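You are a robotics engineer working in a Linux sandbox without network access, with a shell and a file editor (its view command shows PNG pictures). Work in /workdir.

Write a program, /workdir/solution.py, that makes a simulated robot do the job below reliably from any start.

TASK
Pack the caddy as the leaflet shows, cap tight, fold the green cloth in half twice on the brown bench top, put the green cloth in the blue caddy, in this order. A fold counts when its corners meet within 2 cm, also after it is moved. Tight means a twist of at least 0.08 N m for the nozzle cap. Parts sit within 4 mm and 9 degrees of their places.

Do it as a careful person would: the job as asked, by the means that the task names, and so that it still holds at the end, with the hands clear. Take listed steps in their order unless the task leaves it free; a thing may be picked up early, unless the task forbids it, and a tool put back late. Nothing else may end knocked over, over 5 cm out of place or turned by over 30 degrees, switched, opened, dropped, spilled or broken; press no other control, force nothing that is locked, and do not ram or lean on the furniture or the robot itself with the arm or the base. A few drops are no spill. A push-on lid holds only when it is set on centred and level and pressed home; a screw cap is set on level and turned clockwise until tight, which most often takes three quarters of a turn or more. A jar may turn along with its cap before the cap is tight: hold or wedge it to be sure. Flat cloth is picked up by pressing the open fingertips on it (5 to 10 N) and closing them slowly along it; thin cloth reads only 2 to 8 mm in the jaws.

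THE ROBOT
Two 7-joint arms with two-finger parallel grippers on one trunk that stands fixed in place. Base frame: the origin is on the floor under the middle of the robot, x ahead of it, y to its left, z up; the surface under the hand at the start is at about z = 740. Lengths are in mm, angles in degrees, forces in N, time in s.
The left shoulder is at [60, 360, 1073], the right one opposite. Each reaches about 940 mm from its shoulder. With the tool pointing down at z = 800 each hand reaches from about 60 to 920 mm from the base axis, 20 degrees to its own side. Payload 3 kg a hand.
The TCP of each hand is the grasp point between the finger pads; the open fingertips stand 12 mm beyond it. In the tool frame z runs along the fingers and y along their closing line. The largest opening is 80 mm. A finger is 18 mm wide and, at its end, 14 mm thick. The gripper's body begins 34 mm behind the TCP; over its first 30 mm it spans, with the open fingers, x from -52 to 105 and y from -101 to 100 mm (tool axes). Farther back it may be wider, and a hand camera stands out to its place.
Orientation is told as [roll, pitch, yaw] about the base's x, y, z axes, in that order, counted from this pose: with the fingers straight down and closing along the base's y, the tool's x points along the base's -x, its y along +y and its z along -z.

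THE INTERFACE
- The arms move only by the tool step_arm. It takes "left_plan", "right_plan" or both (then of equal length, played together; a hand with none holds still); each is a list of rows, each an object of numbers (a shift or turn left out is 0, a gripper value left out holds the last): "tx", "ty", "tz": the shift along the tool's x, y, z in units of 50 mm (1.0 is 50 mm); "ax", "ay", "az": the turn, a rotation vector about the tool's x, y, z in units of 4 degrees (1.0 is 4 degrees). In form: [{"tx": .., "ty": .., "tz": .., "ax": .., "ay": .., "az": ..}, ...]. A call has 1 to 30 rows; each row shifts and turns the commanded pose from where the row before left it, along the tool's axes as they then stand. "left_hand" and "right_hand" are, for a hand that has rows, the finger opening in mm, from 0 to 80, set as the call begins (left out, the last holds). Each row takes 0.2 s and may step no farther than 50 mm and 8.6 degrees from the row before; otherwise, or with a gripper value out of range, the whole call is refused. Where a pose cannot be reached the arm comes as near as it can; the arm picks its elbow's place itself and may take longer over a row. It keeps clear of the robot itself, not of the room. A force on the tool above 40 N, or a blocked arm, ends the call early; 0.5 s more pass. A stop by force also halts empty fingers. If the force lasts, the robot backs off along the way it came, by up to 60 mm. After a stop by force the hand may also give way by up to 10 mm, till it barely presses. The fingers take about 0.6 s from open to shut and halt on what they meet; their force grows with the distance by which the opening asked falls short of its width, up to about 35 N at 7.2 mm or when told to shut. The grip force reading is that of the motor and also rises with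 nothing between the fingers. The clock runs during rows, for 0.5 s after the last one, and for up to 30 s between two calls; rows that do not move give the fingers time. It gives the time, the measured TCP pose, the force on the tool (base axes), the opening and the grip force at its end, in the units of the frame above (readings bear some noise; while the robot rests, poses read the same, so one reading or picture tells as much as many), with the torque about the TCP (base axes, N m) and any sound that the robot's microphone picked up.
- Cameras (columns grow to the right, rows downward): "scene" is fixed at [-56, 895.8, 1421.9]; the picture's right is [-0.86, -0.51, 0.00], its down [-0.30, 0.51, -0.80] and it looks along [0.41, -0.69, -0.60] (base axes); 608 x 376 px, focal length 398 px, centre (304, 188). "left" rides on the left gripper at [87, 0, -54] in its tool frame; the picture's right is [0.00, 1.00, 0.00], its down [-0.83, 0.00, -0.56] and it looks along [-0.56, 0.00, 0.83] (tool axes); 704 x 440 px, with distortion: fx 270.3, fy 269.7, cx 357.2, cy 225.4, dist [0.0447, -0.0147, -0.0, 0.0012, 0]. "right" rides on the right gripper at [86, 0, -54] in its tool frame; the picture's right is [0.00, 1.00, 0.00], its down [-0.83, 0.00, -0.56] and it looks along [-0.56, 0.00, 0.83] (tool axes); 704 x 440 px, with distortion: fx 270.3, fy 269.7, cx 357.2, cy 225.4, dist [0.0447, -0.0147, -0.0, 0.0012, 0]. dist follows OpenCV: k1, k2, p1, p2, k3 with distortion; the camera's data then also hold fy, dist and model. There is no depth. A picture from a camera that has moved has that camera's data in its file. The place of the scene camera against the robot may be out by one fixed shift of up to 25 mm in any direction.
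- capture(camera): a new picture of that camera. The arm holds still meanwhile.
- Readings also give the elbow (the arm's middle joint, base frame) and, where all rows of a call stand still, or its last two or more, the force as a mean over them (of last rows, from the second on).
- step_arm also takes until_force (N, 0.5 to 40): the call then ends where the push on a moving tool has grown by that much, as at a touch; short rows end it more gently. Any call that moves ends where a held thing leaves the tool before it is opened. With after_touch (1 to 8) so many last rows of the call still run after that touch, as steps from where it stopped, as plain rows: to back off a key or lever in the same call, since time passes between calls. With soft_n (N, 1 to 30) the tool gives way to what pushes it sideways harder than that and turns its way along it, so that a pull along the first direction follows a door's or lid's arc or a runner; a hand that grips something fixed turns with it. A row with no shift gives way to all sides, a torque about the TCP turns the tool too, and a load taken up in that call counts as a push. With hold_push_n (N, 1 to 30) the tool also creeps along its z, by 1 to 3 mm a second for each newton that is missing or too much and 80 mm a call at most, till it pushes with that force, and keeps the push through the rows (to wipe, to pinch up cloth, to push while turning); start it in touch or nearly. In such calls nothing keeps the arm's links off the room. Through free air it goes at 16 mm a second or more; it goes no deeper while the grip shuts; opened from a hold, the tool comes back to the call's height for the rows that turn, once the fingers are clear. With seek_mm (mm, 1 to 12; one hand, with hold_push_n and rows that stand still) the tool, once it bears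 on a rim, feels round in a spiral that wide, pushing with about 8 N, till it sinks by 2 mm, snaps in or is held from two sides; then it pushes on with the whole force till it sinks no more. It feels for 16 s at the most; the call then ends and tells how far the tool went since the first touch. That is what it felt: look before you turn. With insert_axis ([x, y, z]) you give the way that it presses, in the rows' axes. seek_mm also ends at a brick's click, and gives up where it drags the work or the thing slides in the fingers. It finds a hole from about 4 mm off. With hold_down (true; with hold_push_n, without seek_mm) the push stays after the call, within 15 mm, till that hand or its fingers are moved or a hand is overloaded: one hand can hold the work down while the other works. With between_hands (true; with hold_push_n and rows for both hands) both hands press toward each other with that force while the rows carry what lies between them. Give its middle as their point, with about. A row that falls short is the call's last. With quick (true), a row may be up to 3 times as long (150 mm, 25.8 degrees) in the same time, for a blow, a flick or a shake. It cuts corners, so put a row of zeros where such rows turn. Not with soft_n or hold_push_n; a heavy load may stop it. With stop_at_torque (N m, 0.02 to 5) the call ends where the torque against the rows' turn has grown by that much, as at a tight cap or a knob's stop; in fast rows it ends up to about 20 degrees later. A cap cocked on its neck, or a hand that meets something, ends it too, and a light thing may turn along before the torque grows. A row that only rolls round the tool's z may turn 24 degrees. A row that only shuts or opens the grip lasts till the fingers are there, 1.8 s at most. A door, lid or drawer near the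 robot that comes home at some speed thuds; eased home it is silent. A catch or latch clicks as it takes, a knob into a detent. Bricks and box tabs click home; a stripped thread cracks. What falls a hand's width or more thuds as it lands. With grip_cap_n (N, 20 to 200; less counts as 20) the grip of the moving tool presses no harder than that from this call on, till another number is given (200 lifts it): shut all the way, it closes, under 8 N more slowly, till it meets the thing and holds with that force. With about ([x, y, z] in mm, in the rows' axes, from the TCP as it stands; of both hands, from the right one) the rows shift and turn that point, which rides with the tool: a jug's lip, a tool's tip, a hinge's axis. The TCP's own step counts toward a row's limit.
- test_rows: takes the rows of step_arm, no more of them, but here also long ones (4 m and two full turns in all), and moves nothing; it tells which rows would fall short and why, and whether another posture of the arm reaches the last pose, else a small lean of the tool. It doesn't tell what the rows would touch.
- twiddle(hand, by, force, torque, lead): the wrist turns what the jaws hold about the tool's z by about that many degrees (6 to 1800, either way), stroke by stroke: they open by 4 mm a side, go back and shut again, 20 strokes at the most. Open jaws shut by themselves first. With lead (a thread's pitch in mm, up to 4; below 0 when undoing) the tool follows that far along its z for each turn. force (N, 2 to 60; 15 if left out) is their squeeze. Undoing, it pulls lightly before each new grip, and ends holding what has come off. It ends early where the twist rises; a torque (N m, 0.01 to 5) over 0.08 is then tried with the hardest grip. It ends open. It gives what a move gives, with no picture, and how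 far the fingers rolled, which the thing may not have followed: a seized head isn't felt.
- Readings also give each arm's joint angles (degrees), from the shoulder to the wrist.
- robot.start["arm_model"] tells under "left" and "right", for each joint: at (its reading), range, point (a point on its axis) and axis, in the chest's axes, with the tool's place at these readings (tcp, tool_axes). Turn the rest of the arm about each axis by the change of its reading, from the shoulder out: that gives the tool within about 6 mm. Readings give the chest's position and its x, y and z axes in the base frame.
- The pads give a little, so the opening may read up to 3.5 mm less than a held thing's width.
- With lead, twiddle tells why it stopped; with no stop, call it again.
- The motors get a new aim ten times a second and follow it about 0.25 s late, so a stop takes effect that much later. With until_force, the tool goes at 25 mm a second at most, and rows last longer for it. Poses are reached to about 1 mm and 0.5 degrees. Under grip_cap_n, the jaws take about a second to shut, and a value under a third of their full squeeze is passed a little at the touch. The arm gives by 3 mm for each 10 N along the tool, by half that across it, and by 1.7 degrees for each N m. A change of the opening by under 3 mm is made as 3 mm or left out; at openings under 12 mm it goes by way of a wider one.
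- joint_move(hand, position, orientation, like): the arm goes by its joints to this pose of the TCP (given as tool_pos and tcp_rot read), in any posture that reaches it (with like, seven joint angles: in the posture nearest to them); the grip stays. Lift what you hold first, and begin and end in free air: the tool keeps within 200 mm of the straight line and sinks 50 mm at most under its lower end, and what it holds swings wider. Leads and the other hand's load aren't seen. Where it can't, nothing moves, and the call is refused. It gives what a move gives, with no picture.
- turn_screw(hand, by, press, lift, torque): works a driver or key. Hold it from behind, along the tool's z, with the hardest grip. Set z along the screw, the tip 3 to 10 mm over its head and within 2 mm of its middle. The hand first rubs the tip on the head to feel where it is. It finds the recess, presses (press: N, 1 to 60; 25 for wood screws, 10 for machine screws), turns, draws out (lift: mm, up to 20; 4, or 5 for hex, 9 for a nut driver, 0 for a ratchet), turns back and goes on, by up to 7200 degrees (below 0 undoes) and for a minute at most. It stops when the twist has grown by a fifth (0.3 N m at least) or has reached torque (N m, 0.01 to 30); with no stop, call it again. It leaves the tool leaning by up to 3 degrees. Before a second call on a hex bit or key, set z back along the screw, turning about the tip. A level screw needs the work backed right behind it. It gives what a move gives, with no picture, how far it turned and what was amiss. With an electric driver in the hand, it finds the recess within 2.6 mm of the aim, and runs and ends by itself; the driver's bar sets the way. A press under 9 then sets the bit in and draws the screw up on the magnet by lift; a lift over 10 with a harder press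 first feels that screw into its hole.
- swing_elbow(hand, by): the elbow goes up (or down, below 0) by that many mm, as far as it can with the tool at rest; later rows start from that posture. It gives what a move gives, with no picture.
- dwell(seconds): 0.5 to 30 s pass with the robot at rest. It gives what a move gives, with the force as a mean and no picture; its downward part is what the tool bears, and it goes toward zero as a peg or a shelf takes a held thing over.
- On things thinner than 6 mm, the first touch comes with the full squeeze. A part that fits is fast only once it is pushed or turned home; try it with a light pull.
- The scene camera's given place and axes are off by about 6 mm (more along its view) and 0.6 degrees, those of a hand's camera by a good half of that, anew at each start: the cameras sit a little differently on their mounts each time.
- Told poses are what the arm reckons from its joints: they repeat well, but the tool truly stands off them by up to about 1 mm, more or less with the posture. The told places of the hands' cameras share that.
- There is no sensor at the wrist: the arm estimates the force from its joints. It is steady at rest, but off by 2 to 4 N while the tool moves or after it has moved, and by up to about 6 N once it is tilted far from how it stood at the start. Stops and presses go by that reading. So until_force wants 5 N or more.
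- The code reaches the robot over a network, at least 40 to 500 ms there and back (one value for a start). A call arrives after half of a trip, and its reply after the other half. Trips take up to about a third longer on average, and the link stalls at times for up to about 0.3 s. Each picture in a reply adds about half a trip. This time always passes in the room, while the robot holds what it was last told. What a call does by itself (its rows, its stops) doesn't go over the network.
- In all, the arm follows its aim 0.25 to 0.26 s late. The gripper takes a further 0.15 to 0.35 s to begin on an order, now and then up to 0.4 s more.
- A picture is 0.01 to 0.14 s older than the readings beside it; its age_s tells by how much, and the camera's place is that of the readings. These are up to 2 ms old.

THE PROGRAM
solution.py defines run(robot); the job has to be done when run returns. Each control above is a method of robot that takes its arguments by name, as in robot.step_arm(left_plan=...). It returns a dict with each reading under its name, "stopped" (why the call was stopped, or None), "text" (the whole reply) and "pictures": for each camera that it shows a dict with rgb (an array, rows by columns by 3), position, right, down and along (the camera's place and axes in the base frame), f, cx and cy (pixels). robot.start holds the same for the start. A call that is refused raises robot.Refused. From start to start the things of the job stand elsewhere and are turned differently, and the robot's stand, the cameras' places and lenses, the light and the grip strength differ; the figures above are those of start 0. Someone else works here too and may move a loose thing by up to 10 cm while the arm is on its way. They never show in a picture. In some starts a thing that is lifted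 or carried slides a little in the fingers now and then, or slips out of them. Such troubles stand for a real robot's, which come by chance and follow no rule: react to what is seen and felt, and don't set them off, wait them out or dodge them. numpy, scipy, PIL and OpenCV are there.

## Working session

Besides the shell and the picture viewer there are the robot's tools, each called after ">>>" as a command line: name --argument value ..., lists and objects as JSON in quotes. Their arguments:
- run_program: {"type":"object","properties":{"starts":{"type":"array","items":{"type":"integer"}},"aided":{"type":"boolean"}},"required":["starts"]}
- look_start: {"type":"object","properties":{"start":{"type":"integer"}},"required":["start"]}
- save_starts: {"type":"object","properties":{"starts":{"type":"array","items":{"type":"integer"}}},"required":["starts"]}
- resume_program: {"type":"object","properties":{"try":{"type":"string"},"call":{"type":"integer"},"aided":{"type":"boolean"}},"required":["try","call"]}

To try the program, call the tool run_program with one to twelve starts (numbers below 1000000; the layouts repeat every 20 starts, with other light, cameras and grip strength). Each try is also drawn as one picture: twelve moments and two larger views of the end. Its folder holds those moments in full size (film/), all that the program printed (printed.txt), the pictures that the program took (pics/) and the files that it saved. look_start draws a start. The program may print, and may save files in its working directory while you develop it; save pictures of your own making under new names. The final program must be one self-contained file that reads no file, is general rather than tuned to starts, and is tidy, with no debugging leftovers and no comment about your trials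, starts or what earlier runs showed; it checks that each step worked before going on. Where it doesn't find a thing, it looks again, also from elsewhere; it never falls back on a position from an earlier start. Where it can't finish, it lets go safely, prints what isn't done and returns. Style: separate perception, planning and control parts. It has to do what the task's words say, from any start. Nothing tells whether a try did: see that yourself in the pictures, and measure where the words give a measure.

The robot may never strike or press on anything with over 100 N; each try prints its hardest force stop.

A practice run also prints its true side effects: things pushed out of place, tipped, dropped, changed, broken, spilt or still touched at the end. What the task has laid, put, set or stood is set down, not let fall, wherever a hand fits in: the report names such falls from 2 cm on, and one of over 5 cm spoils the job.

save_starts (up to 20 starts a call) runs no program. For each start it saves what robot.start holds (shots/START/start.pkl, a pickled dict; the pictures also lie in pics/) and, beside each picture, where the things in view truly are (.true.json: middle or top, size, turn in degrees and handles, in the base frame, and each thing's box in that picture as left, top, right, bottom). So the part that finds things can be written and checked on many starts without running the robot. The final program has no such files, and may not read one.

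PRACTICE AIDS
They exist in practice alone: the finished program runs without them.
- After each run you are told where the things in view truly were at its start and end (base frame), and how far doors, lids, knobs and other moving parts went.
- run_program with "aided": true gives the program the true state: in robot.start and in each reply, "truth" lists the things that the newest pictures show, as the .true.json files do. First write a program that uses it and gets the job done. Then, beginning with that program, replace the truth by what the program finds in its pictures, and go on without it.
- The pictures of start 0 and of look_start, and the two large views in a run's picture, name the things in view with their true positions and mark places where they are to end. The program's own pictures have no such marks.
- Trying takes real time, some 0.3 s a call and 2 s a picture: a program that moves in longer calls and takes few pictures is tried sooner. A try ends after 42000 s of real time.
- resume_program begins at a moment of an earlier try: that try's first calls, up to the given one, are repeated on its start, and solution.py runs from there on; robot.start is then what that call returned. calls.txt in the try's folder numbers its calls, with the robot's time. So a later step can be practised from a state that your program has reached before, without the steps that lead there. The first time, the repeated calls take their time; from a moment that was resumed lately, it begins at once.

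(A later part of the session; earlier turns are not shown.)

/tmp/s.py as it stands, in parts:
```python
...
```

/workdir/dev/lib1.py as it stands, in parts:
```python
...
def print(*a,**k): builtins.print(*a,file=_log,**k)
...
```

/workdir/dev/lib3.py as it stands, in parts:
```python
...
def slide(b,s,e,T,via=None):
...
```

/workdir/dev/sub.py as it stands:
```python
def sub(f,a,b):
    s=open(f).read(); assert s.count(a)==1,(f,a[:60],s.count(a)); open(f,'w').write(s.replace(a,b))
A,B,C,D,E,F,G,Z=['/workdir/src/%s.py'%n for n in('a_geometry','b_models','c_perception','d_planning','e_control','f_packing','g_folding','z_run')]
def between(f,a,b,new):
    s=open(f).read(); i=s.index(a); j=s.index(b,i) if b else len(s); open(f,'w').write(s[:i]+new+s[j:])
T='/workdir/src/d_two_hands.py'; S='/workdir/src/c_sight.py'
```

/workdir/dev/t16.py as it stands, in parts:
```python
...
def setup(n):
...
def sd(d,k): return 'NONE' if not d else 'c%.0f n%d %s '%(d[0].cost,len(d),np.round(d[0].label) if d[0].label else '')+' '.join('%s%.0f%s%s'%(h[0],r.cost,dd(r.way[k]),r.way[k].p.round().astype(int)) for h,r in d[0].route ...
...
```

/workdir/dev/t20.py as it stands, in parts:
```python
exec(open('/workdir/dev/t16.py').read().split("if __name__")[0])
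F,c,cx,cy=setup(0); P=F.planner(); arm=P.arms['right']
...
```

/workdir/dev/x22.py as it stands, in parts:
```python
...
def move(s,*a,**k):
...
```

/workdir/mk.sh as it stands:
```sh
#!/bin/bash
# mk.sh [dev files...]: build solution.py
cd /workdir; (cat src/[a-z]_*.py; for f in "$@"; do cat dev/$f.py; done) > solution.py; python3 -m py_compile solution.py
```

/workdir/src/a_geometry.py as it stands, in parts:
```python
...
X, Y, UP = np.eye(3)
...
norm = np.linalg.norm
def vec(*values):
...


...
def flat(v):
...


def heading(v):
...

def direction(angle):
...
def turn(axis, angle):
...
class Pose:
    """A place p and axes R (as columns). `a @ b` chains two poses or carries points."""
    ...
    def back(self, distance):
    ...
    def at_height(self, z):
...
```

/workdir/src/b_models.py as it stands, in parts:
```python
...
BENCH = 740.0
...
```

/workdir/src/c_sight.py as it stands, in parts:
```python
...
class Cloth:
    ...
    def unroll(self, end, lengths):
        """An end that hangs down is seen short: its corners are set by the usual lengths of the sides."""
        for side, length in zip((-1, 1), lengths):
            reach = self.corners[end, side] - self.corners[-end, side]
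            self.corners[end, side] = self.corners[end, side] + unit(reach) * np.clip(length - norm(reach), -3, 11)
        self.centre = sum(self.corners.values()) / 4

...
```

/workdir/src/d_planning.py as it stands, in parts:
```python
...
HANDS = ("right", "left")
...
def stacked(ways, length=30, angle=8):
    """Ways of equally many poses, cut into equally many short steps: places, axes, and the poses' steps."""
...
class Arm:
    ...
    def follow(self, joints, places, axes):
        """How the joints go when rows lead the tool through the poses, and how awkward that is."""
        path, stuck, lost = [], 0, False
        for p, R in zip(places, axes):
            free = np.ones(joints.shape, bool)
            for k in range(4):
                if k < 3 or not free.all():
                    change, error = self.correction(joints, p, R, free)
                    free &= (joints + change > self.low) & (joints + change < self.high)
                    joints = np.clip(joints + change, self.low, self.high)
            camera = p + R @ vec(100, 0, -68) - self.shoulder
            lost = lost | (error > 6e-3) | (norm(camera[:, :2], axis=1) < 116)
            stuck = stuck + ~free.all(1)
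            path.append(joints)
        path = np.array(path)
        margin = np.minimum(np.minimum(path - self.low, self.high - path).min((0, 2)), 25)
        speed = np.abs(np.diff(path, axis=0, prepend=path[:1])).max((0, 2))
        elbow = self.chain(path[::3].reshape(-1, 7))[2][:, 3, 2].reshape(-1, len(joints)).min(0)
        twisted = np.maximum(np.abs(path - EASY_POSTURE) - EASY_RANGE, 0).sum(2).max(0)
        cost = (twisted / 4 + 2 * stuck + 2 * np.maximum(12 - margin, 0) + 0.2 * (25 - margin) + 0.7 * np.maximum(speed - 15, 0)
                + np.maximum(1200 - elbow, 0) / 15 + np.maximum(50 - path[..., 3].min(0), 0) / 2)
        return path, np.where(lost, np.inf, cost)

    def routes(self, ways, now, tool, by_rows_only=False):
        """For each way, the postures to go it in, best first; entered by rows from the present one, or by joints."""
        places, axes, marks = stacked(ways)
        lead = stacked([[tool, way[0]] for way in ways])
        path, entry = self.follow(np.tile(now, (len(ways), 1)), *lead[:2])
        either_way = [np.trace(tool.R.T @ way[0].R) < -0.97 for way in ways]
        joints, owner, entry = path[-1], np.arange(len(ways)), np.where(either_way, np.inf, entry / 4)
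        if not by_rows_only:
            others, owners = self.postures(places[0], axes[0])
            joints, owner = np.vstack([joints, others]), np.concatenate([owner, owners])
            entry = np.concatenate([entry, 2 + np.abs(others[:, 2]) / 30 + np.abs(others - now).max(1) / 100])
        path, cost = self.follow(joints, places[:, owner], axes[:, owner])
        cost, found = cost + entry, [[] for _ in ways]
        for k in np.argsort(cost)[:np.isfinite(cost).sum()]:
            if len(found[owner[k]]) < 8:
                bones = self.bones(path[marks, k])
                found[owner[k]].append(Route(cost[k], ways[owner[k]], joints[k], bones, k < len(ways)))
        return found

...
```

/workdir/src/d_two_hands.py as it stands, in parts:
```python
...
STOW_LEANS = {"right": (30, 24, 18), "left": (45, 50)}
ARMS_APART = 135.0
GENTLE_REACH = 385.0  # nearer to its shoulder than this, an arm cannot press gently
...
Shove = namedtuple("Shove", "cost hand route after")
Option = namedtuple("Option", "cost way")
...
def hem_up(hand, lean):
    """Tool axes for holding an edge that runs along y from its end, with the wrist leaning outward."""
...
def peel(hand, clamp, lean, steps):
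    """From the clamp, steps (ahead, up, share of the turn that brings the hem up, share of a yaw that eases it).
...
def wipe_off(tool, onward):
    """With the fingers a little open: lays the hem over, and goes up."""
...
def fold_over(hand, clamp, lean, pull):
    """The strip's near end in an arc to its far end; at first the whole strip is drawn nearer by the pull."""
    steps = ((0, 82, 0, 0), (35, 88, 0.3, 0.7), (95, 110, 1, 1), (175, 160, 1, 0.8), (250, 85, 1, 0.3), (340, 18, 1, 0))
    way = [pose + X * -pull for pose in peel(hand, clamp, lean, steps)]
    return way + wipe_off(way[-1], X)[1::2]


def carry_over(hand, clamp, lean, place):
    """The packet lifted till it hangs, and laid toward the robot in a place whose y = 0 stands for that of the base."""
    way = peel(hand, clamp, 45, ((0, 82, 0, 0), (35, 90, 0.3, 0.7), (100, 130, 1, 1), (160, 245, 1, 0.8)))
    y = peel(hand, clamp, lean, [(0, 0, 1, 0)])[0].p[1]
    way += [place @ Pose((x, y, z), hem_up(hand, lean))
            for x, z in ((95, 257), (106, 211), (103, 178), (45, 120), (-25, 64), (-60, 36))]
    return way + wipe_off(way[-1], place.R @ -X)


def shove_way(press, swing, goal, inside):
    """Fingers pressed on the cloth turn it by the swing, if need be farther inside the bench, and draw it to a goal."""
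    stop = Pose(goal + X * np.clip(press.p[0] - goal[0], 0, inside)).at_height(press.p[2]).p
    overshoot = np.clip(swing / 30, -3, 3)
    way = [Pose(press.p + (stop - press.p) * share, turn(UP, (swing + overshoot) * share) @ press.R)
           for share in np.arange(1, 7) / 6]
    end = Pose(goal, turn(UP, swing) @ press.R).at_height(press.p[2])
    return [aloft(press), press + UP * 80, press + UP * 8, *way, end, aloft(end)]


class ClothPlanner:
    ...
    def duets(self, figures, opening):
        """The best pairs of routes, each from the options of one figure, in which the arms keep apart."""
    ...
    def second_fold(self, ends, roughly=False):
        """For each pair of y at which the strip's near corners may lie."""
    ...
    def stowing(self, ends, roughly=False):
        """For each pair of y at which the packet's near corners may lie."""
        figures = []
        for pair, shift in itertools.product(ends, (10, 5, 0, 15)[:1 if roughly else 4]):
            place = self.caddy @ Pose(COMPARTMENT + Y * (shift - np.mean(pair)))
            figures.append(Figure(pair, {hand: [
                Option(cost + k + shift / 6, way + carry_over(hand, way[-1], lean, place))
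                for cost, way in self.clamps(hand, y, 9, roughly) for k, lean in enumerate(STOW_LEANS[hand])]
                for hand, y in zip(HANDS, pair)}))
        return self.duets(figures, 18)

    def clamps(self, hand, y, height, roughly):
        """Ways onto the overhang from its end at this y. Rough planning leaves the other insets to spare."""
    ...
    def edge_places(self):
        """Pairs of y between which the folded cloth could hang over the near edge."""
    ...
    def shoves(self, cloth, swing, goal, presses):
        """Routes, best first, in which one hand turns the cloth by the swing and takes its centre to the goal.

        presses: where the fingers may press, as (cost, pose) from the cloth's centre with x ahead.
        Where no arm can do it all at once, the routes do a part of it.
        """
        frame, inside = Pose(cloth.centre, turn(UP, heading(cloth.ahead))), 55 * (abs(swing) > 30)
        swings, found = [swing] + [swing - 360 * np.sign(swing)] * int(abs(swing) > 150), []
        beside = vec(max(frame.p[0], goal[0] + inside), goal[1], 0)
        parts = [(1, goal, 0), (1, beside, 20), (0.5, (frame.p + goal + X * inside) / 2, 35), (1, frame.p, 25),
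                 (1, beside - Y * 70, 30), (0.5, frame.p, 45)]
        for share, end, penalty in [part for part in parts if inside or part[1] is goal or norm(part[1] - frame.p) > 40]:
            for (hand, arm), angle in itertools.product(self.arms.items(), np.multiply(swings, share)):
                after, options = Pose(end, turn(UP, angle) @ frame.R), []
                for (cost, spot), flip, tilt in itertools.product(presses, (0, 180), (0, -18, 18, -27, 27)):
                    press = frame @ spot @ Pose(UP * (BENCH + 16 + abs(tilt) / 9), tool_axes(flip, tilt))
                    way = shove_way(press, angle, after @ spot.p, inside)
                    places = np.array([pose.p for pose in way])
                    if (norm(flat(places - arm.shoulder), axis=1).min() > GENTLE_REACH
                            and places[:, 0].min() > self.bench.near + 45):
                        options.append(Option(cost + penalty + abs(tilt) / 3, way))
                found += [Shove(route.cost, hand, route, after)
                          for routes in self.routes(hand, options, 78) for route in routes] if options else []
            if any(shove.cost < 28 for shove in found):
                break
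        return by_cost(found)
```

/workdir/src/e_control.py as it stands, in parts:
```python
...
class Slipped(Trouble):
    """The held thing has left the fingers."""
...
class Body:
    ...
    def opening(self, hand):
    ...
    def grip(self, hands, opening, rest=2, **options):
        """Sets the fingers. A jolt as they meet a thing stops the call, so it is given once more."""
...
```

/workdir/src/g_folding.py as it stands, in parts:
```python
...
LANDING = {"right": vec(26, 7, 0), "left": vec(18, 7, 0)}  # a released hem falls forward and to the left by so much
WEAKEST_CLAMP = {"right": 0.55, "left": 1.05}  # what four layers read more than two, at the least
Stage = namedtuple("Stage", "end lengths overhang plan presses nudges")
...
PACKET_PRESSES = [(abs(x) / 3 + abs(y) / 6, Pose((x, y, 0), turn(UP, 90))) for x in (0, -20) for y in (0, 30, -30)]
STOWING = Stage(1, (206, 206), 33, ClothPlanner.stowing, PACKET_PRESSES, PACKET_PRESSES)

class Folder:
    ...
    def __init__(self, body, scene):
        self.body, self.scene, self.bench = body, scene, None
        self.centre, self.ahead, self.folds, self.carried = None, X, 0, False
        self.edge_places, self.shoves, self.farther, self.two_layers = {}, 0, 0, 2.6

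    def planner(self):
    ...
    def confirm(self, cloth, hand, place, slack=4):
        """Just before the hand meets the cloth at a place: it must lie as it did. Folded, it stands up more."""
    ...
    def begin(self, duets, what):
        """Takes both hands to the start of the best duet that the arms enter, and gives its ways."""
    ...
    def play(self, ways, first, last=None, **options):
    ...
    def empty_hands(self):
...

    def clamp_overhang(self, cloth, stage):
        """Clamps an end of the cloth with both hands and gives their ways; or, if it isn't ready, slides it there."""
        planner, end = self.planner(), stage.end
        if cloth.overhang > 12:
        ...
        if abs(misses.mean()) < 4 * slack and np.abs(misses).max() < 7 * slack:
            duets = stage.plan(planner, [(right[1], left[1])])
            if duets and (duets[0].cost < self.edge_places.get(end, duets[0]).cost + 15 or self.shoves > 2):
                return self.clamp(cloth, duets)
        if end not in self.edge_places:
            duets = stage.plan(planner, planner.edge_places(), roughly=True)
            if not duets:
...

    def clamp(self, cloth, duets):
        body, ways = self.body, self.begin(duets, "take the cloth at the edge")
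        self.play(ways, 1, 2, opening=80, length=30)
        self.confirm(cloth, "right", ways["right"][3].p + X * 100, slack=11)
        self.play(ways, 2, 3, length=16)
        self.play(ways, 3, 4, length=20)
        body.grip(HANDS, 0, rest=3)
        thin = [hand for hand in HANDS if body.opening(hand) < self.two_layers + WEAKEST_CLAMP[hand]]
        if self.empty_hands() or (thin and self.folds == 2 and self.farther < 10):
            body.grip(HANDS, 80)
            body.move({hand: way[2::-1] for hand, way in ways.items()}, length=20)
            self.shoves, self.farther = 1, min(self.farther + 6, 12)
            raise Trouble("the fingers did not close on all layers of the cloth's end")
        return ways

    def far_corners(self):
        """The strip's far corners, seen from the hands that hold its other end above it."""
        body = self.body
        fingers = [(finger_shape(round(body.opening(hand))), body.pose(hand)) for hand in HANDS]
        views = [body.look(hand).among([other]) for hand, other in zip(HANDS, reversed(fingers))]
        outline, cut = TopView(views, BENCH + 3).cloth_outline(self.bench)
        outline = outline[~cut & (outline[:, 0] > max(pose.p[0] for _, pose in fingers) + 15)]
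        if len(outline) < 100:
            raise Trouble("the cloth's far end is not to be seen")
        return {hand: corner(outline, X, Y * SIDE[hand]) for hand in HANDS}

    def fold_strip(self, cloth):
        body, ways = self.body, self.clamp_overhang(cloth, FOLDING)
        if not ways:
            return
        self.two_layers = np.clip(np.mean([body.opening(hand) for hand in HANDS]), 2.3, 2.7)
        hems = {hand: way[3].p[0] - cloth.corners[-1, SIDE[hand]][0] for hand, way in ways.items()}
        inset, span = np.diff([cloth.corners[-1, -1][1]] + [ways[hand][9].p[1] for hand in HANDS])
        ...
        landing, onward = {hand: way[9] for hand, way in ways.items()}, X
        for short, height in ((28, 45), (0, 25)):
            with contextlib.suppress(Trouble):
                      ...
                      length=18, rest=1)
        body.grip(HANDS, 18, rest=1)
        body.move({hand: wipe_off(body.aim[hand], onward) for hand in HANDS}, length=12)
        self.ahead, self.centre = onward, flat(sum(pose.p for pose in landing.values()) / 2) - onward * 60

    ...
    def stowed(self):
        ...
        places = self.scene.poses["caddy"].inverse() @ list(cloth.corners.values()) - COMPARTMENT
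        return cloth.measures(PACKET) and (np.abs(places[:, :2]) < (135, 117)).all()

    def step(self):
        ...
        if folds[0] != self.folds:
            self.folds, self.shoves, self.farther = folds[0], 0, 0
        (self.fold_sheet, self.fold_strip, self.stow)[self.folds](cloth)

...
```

```bash
cd /workdir; cat dev/t16.py; cat > /tmp/e.py <<'E'
exec(open('/workdir/dev/sub.py').read())
sub(D,'''            camera = p + R @ vec(100, 0, -68) - self.shoulder
            lost = lost | (error > 6e-3) | (norm(camera[:, :2], axis=1) < 116)
''','''            camera = np.abs(p + R @ vec(100, 0, -68)) - np.abs(self.shoulder)
            lost = lost | (error > 6e-3) | (norm(camera[:, :2], axis=1) < 116)
''')
sub(S,"np.clip(length - norm(reach), -3, 11)","np.clip(length - norm(reach), -3, 30)")
between(T,"def carry_over(","def shove_way",'''def carry_over(hand, clamp, lean, tip, place):
    """The packet lifted till it hangs, and laid toward the robot in a place whose y = 0 stands for that of the base.

    Bending makes the layers slide. While the crease comes down, the hem is tipped over, which bends them back.
    """
    way = peel(hand, clamp, 45, ((0, 82, 0, 0), (35, 90, 0.3, 0.7), (100, 130, 1, 1), (160, 245, 1, 0.8)))
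    y = peel(hand, clamp, lean, [(0, 0, 1, 0)])[0].p[1]
    steps = ((94, 262, 1), (106, 212, 1), (104, 177, 1), (48, 121, 0.75), (-24, 66, 0.2), (-60, 36, 0))
    way += [place @ Pose(vec(x, y, z) - vec(0.4, 0, 0.2) * tip * share, turn(Y, -tip * share) @ hem_up(hand, lean))
            for x, z, share in steps]
    return way + wipe_off(way[-1], place.R @ -X)


''')
sub(T,'''                Option(cost + k + shift / 6, way + carry_over(hand, way[-1], lean, place))
                for cost, way in self.clamps(hand, y, 9, roughly) for k, lean in enumerate(STOW_LEANS[hand])]
''','''                Option(cost + k + shift / 6 + (TIPS[0] - tip) / 1.5, way + carry_over(hand, way[-1], lean, tip, place))
                for cost, way in self.clamps(hand, y, 9, roughly) for k, lean in enumerate(STOW_LEANS[hand])
                for tip in TIPS]
''')
sub(T,'ARMS_APART = 135.0','TIPS = (60, 45, 30)\nARMS_APART = 135.0')
sub(T,"(250, 85, 1, 0.3)","(240, 80, 1, 0.3)")
sub(G,"Stage(1, (206, 206), 33,","Stage(1, (208, 201), 33,")
sub(G,"< (135, 117)).all()","< (140, 127)).all()")
between(G,"        for short, height in ((28, 45), (0, 25)):","        body.grip(HANDS, 18, rest=1)\n        body.move({hand: wipe",'''        for steps in ([(45, 45)], [(25, 25), (0, 25)]):
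            with contextlib.suppress(Trouble):
                far = self.far_corners()
                skew = heading(far["left"] - far["right"]) - 90
                onward = direction(np.clip(skew, -8, 8))
                if norm(flat(far["right"] - landing["right"].p)) < 110:
                    frame = Pose(far["right"], turn(UP, heading(onward)))
                    landing = {hand: frame @ Pose(vec(-hems[hand], inset + span * (hand == "left"), 0) - LANDING[hand],
                                                  way[9].R) for hand, way in ways.items()}
            body.move({hand: [(pose + onward * -short).at_height(BENCH + height) for short, height in steps]
                       for hand, pose in landing.items()}, length=18, rest=1)
''')
between(G,"    def clamp(self, cloth, duets):","    def far_corners",'''    def clamp(self, cloth, duets):
        body, ways = self.body, self.begin(duets, "take the cloth at the edge")
        self.play(ways, 1, 2, opening=80, length=30)
        self.confirm(cloth, "right", ways["right"][3].p + X * 100, slack=11)
        try:
            self.play(ways, 2, 3, length=16)
            self.play(ways, 3, 4, length=20)
            body.grip(HANDS, 0, rest=3)
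            self.check_layers()
        except Trouble as trouble:
            if not isinstance(trouble, Slipped):
                self.shunned.append(np.mean(duets[0].label))
                self.edge_places.clear()
            body.grip(HANDS, 80)
            body.move({hand: [way[2].at_height(body.aim[hand].p[2]), way[1]] for hand, way in ways.items()}, length=20)
            self.shoves = 1
            raise
        return ways

    def check_layers(self):
        thin = [hand for hand in HANDS if self.body.opening(hand) < self.two_layers + WEAKEST_CLAMP[hand]]
        if self.empty_hands() or (thin and self.folds == 2 and self.farther < 10):
            self.farther = min(self.farther + 6, 12)
            raise Slipped("the fingers did not close on all layers of the cloth's end")

''')
sub(G,'''            duets = stage.plan(planner, [(right[1], left[1])])
''','''            duets = stage.plan(planner, [(right[1], left[1])]) if self.untried((right[1], left[1]), 8) else []
''')
sub(G,"stage.plan(planner, planner.edge_places(), roughly=True)","stage.plan(planner, [ends for ends in planner.edge_places() if self.untried(ends, 18)], roughly=True)")
sub(G,'''    def clamp_overhang(self, cloth, stage):''','''    def untried(self, ends, distance):
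        return all(abs(np.mean(ends) - y) > distance for y in self.shunned)

    def clamp_overhang(self, cloth, stage):''')
sub(G,"self.edge_places, self.shoves, self.farther, self.two_layers = {}, 0, 0, 2.6","self.edge_places, self.shunned, self.shoves, self.farther, self.two_layers = {}, [], 0, 0, 2.6")
E
python3 /tmp/e.py
```

```text
exec(open('/workdir/dev/ld.py').read())
import json
class RR: pass
dd=lambda T:'(%d,%d)'%(wrap(heading(T.R[:,1])-90),round(np.degrees(np.arctan2(-T.R[2,0],-T.R[2,2]))))
class Fake(Cloth):
    def __init__(s,c):
        s.corners=c; length,width=(sum(key[k]*p for key,p in c.items())/2 for k in (0,1)); s.centre=sum(c.values())/4; s.ahead=unit(length+np.cross(width,UP))
def rect(c,size,a): return Fake({(e,s):flat(c)+direction(a)*e*size[0]/2+direction(a+90)*s*size[1]/2 for e in(-1,1) for s in(-1,1)})
def setup(n):
    r=RR(); r.start=load('shots/%d/start.pkl'%n); t=json.load(open('shots/%d/pics/000_scene.true.json'%n)); t=t['things'] if isinstance(t,dict) else t
    t={x['name']:x for x in t}; sc=Scene(); LAY=[(420,-60),(570,-110),(570,-110),(520,-110),(470,-160),(520,-160),(520,-60),(470,-210),(520,-110),(520,-210),(570,-210),(570,-210),(470,-110),(570,-160),(620,-160),(570,-60),(470,-110),(520,-210),(470,-110),(520,-160)]
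    cx,cy=LAY[n]; sc.poses['caddy']=Pose((cx,cy,740))
    for k in PARTS: sc.poses[k]=sc.seat(k)
    sc.poses['leaflet']=Pose((cx+277,cy-130,740))
    F=Folder(Body(r),sc); F.bench=Bench(cx-175,cy+658); own=flat(t['green cloth']['own_corners']); m=own.mean(0)
    return F,Fake({(e,s):own[np.argmax((own-m)@(e/400,s/320,0))] for e in(-1,1) for s in(-1,1)}),cx,cy
def sd(d,k): return 'NONE' if not d else 'c%.0f n%d %s '%(d[0].cost,len(d),np.round(d[0].label) if d[0].label else '')+' '.join('%s%.0f%s%s'%(h[0],r.cost,dd(r.way[k]),r.way[k].p.round().astype(int)) for h,r in d[0].routes.items())
def ss(s): return 'NONE' if not s else 'c%.0f %s %s->%s to %s %.0f'%(s[0].cost,s[0].hand,dd(s[0].route.way[1]),dd(s[0].route.way[-1]),s[0].after.p.round(),heading(s[0].after.R[:,0]))
if __name__=='__main__':
  for n in map(int,sys.argv[1:]):
    F,c,cx,cy=setup(n); P=F.planner(); t=time.time(); T=lambda:'%.0fs'%(time.time()-t)
    d=P.first_fold(c); print(n,(cx,cy),c.centre.round(),round(heading(c.ahead)),'F1',sd(d,2),T())
    x=(d[0].routes['left'].way[8].p+d[0].routes['right'].way[8].p)/2 if d else vec(cx+35,cy+355,0)
    d=P.second_fold(P.edge_places(),True); print('   F2',sd(d,9),T())
    if not d: continue
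    y=np.mean(d[0].label); print('   S1',ss(P.shoves(rect(x-Y*70,STRIP,0),0,vec(cx-175-34+200,y,0),FOLDING.presses)),T()); px=d[0].routes['left'].way[9].p[0]-60
    d=P.stowing(P.edge_places(),True); print('   ST',sd(d,13),T())
    if not d: continue
    print('   S2',ss(P.shoves(rect(vec(px,y,0),PACKET,0),180,vec(cx-175-34+100,np.mean(d[0].label),0),PACKET_PRESSES)),T())
    print('   ST',sd(P.stowing([d[0].label]),13),T())
    s=P.shoves(rect(vec(px,y,0),PACKET,0),180,vec(cx-175-34+100,np.mean(d[0].label),0),PACKET_PRESSES)
    for _ in range(2):
        if not s or s[0].after.p[0]<cx-175-34+101: break
        a=heading(s[0].after.R[:,0]); s=P.shoves(rect(s[0].after.p,PACKET,a),wrap(180-a),vec(cx-175-34+100,np.mean(d[0].label),0),PACKET_PRESSES); print('   S3',ss(s))
```

```bash
cd /workdir; cat > /tmp/e.py <<'E'
exec(open('/workdir/dev/sub.py').read())
sub(G,"self.folds, self.shoves, self.farther = folds[0], 0, 0","self.folds, self.shunned, self.shoves, self.farther = folds[0], [], 0, 0")
sub(D,'''        places, axes, marks = stacked(ways)
''','''        if not ways:
            return []
        places, axes, marks = stacked(ways)
''')
sub(T,'''                found += [Shove(route.cost, hand, route, after)
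                          for routes in self.routes(hand, options, 78) for route in routes] if options else []''','''                found += [Shove(route.cost, hand, route, after)
                          for routes in self.routes(hand, options, 78) for route in routes]''')
E
python3 /tmp/e.py; cat > dev/t24.py <<'E'
import sys; A_=sys.argv[1:]; __name__='x'
exec(open('/workdir/dev/t16.py').read())
tip=lambda d:'' if not d else ' tips %s'%[round(np.degrees(np.arcsin(abs(r.way[9].R[2,1])))) for r in d[0].routes.values()]
for n in map(int,A_):
    F,c,cx,cy=setup(n); P=F.planner(); t=time.time(); T=lambda:'%.0fs'%(time.time()-t)
    d=P.second_fold(P.edge_places(),True); print(n,(cx,cy),'F2',sd(d,9),T())
    d=P.stowing(P.edge_places(),True); print('   ST',sd(d,13),tip(d),T())
    if d: d=P.stowing([d[0].label]); print('   ST',sd(d,13),tip(d),T())
E
(OMP_NUM_THREADS=1 timeout 550 python3 dev/t24.py 0 4 7 12 6 3 > /tmp/a.txt 2>&1 &  OMP_NUM_THREADS=1 timeout 550 python3 dev/t24.py 9 15 1 10 14 > /tmp/b.txt 2>&1; wait); cat /tmp/a.txt /tmp/b.txt
```

```text
0 (420, -60) F2 c70 n120 [274. 440.] r52(-89,-45)[557 298 765] l18(90,-45)[567 416 765] 3s
   ST c95 n120 [284. 450.] r70(-90,-30)[360 -73 782] l25(90,-50)[360  44 782]  tips [45, 60] 16s
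   ST c94 n120 [284. 450.] r67(-90,-30)[360 -68 782] l27(90,-50)[360  49 782]  tips [45, 60] 24s
4 (470, -160) F2 c59 n120 [214. 380.] r35(-89,-45)[614 238 765] l23(90,-34)[617 355 765] 3s
   ST c68 n120 [224. 390.] r43(-90,-30)[ 410 -173  782] l25(90,-50)[410 -56 782]  tips [60, 60] 22s
   ST c65 n120 [224. 390.] r37(-90,-30)[ 410 -168  782] l27(90,-50)[410 -51 782]  tips [60, 60] 32s
7 (470, -210) F2 c74 n120 [214. 380.] r38(-90,-57)[614 237 765] l36(90,-25)[617 354 765] 3s
   ST c67 n120 [234. 400.] r36(-90,-24)[ 410 -222  782] l32(90,-50)[ 410 -106  782]  tips [60, 45] 21s
   ST c67 n120 [234. 400.] r36(-90,-24)[ 410 -222  782] l32(90,-50)[ 410 -106  782]  tips [60, 45] 31s
12 (470, -110) F2 c50 n120 [214. 380.] r35(-89,-45)[614 238 765] l15(90,-45)[617 356 765] 3s
   ST c67 n120 [264. 430.] r51(-90,-24)[ 410 -122  782] l16(90,-50)[410  -6 782]  tips [45, 60] 24s
   ST c69 n120 [264. 430.] r52(-90,-24)[ 410 -122  782] l16(90,-50)[410  -6 782]  tips [45, 60] 33s
6 (520, -60) F2 c26 n120 [174. 340.] r19(-89,-45)[667 198 765] l7(90,-45)[667 316 765] 8s
   ST c43 n120 [194. 360.] r33(-90,-24)[460 -72 782] l10(90,-50)[460  44 782]  tips [45, 60] 33s
   ST c44 n120 [194. 360.] r33(-90,-30)[460 -68 782] l10(90,-45)[460  49 782]  tips [45, 60] 47s
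3 (520, -110) F2 c29 n120 [174. 340.] r22(-89,-45)[667 198 765] l7(90,-45)[667 316 765] 10s
   ST c42 n120 [194. 360.] r29(-90,-24)[ 460 -122  782] l12(90,-50)[460  -6 782]  tips [45, 60] 34s
   ST c44 n120 [194. 360.] r31(-90,-30)[ 460 -118  782] l12(90,-45)[460  -1 782]  tips [45, 60] 45s
9 (520, -210) F2 c33 n120 [154. 320.] r19(-89,-45)[667 178 765] l15(90,-34)[667 295 765] 10s
   ST c46 n120 [164. 330.] r22(-90,-24)[ 460 -222  782] l24(90,-50)[ 460 -106  782]  tips [60, 60] 33s
   ST c44 n120 [164. 330.] r19(-90,-30)[ 460 -218  782] l25(90,-50)[ 460 -101  782]  tips [60, 60] 43s
15 (570, -60) F2 c24 n120 [164. 330.] r21(-89,-45)[682 188 765] l4(90,-45)[682 306 765] 7s
   ST c28 n120 [254. 420.] r22(-90,-24)[510 -72 782] l6(90,-50)[510  44 782]  tips [45, 60] 31s
   ST c31 n120 [254. 420.] r23(-90,-30)[510 -68 782] l7(90,-45)[510  49 782]  tips [45, 60] 43s
1 (570, -110) F2 c19 n120 [134. 300.] r14(-89,-45)[682 158 765] l5(90,-45)[682 276 765] 9s
   ST c29 n120 [214. 380.] r20(-90,-24)[ 510 -122  782] l9(90,-50)[510  -6 782]  tips [45, 60] 34s
   ST c31 n120 [214. 380.] r22(-90,-24)[ 510 -122  782] l9(90,-50)[510  -6 782]  tips [45, 60] 45s
10 (570, -210) F2 c22 n120 [104. 270.] r14(-89,-45)[717 128 765] l8(90,-45)[717 246 765] 12s
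   ST c26 n120 [164. 330.] r11(-90,-24)[ 510 -222  782] l15(90,-50)[ 510 -106  782]  tips [60, 60] 37s
   ST c26 n120 [164. 330.] r11(-90,-24)[ 510 -222  782] l15(90,-50)[ 510 -106  782]  tips [60, 60] 48s
14 (620, -160) F2 c14 n120 [ 74. 240.] r11(-89,-45)[732  98 765] l4(90,-45)[732 216 765] 8s
   ST c21 n120 [224. 390.] r14(-90,-24)[ 560 -172  782] l7(90,-50)[560 -56 782]  tips [60, 60] 30s
   ST c19 n120 [224. 390.] r10(-90,-30)[ 560 -168  782] l8(90,-45)[560 -51 782]  tips [60, 60] 39s
```

```bash
cd /workdir; ./mk.sh log xc x20 x22
```

```text
(no output)
```

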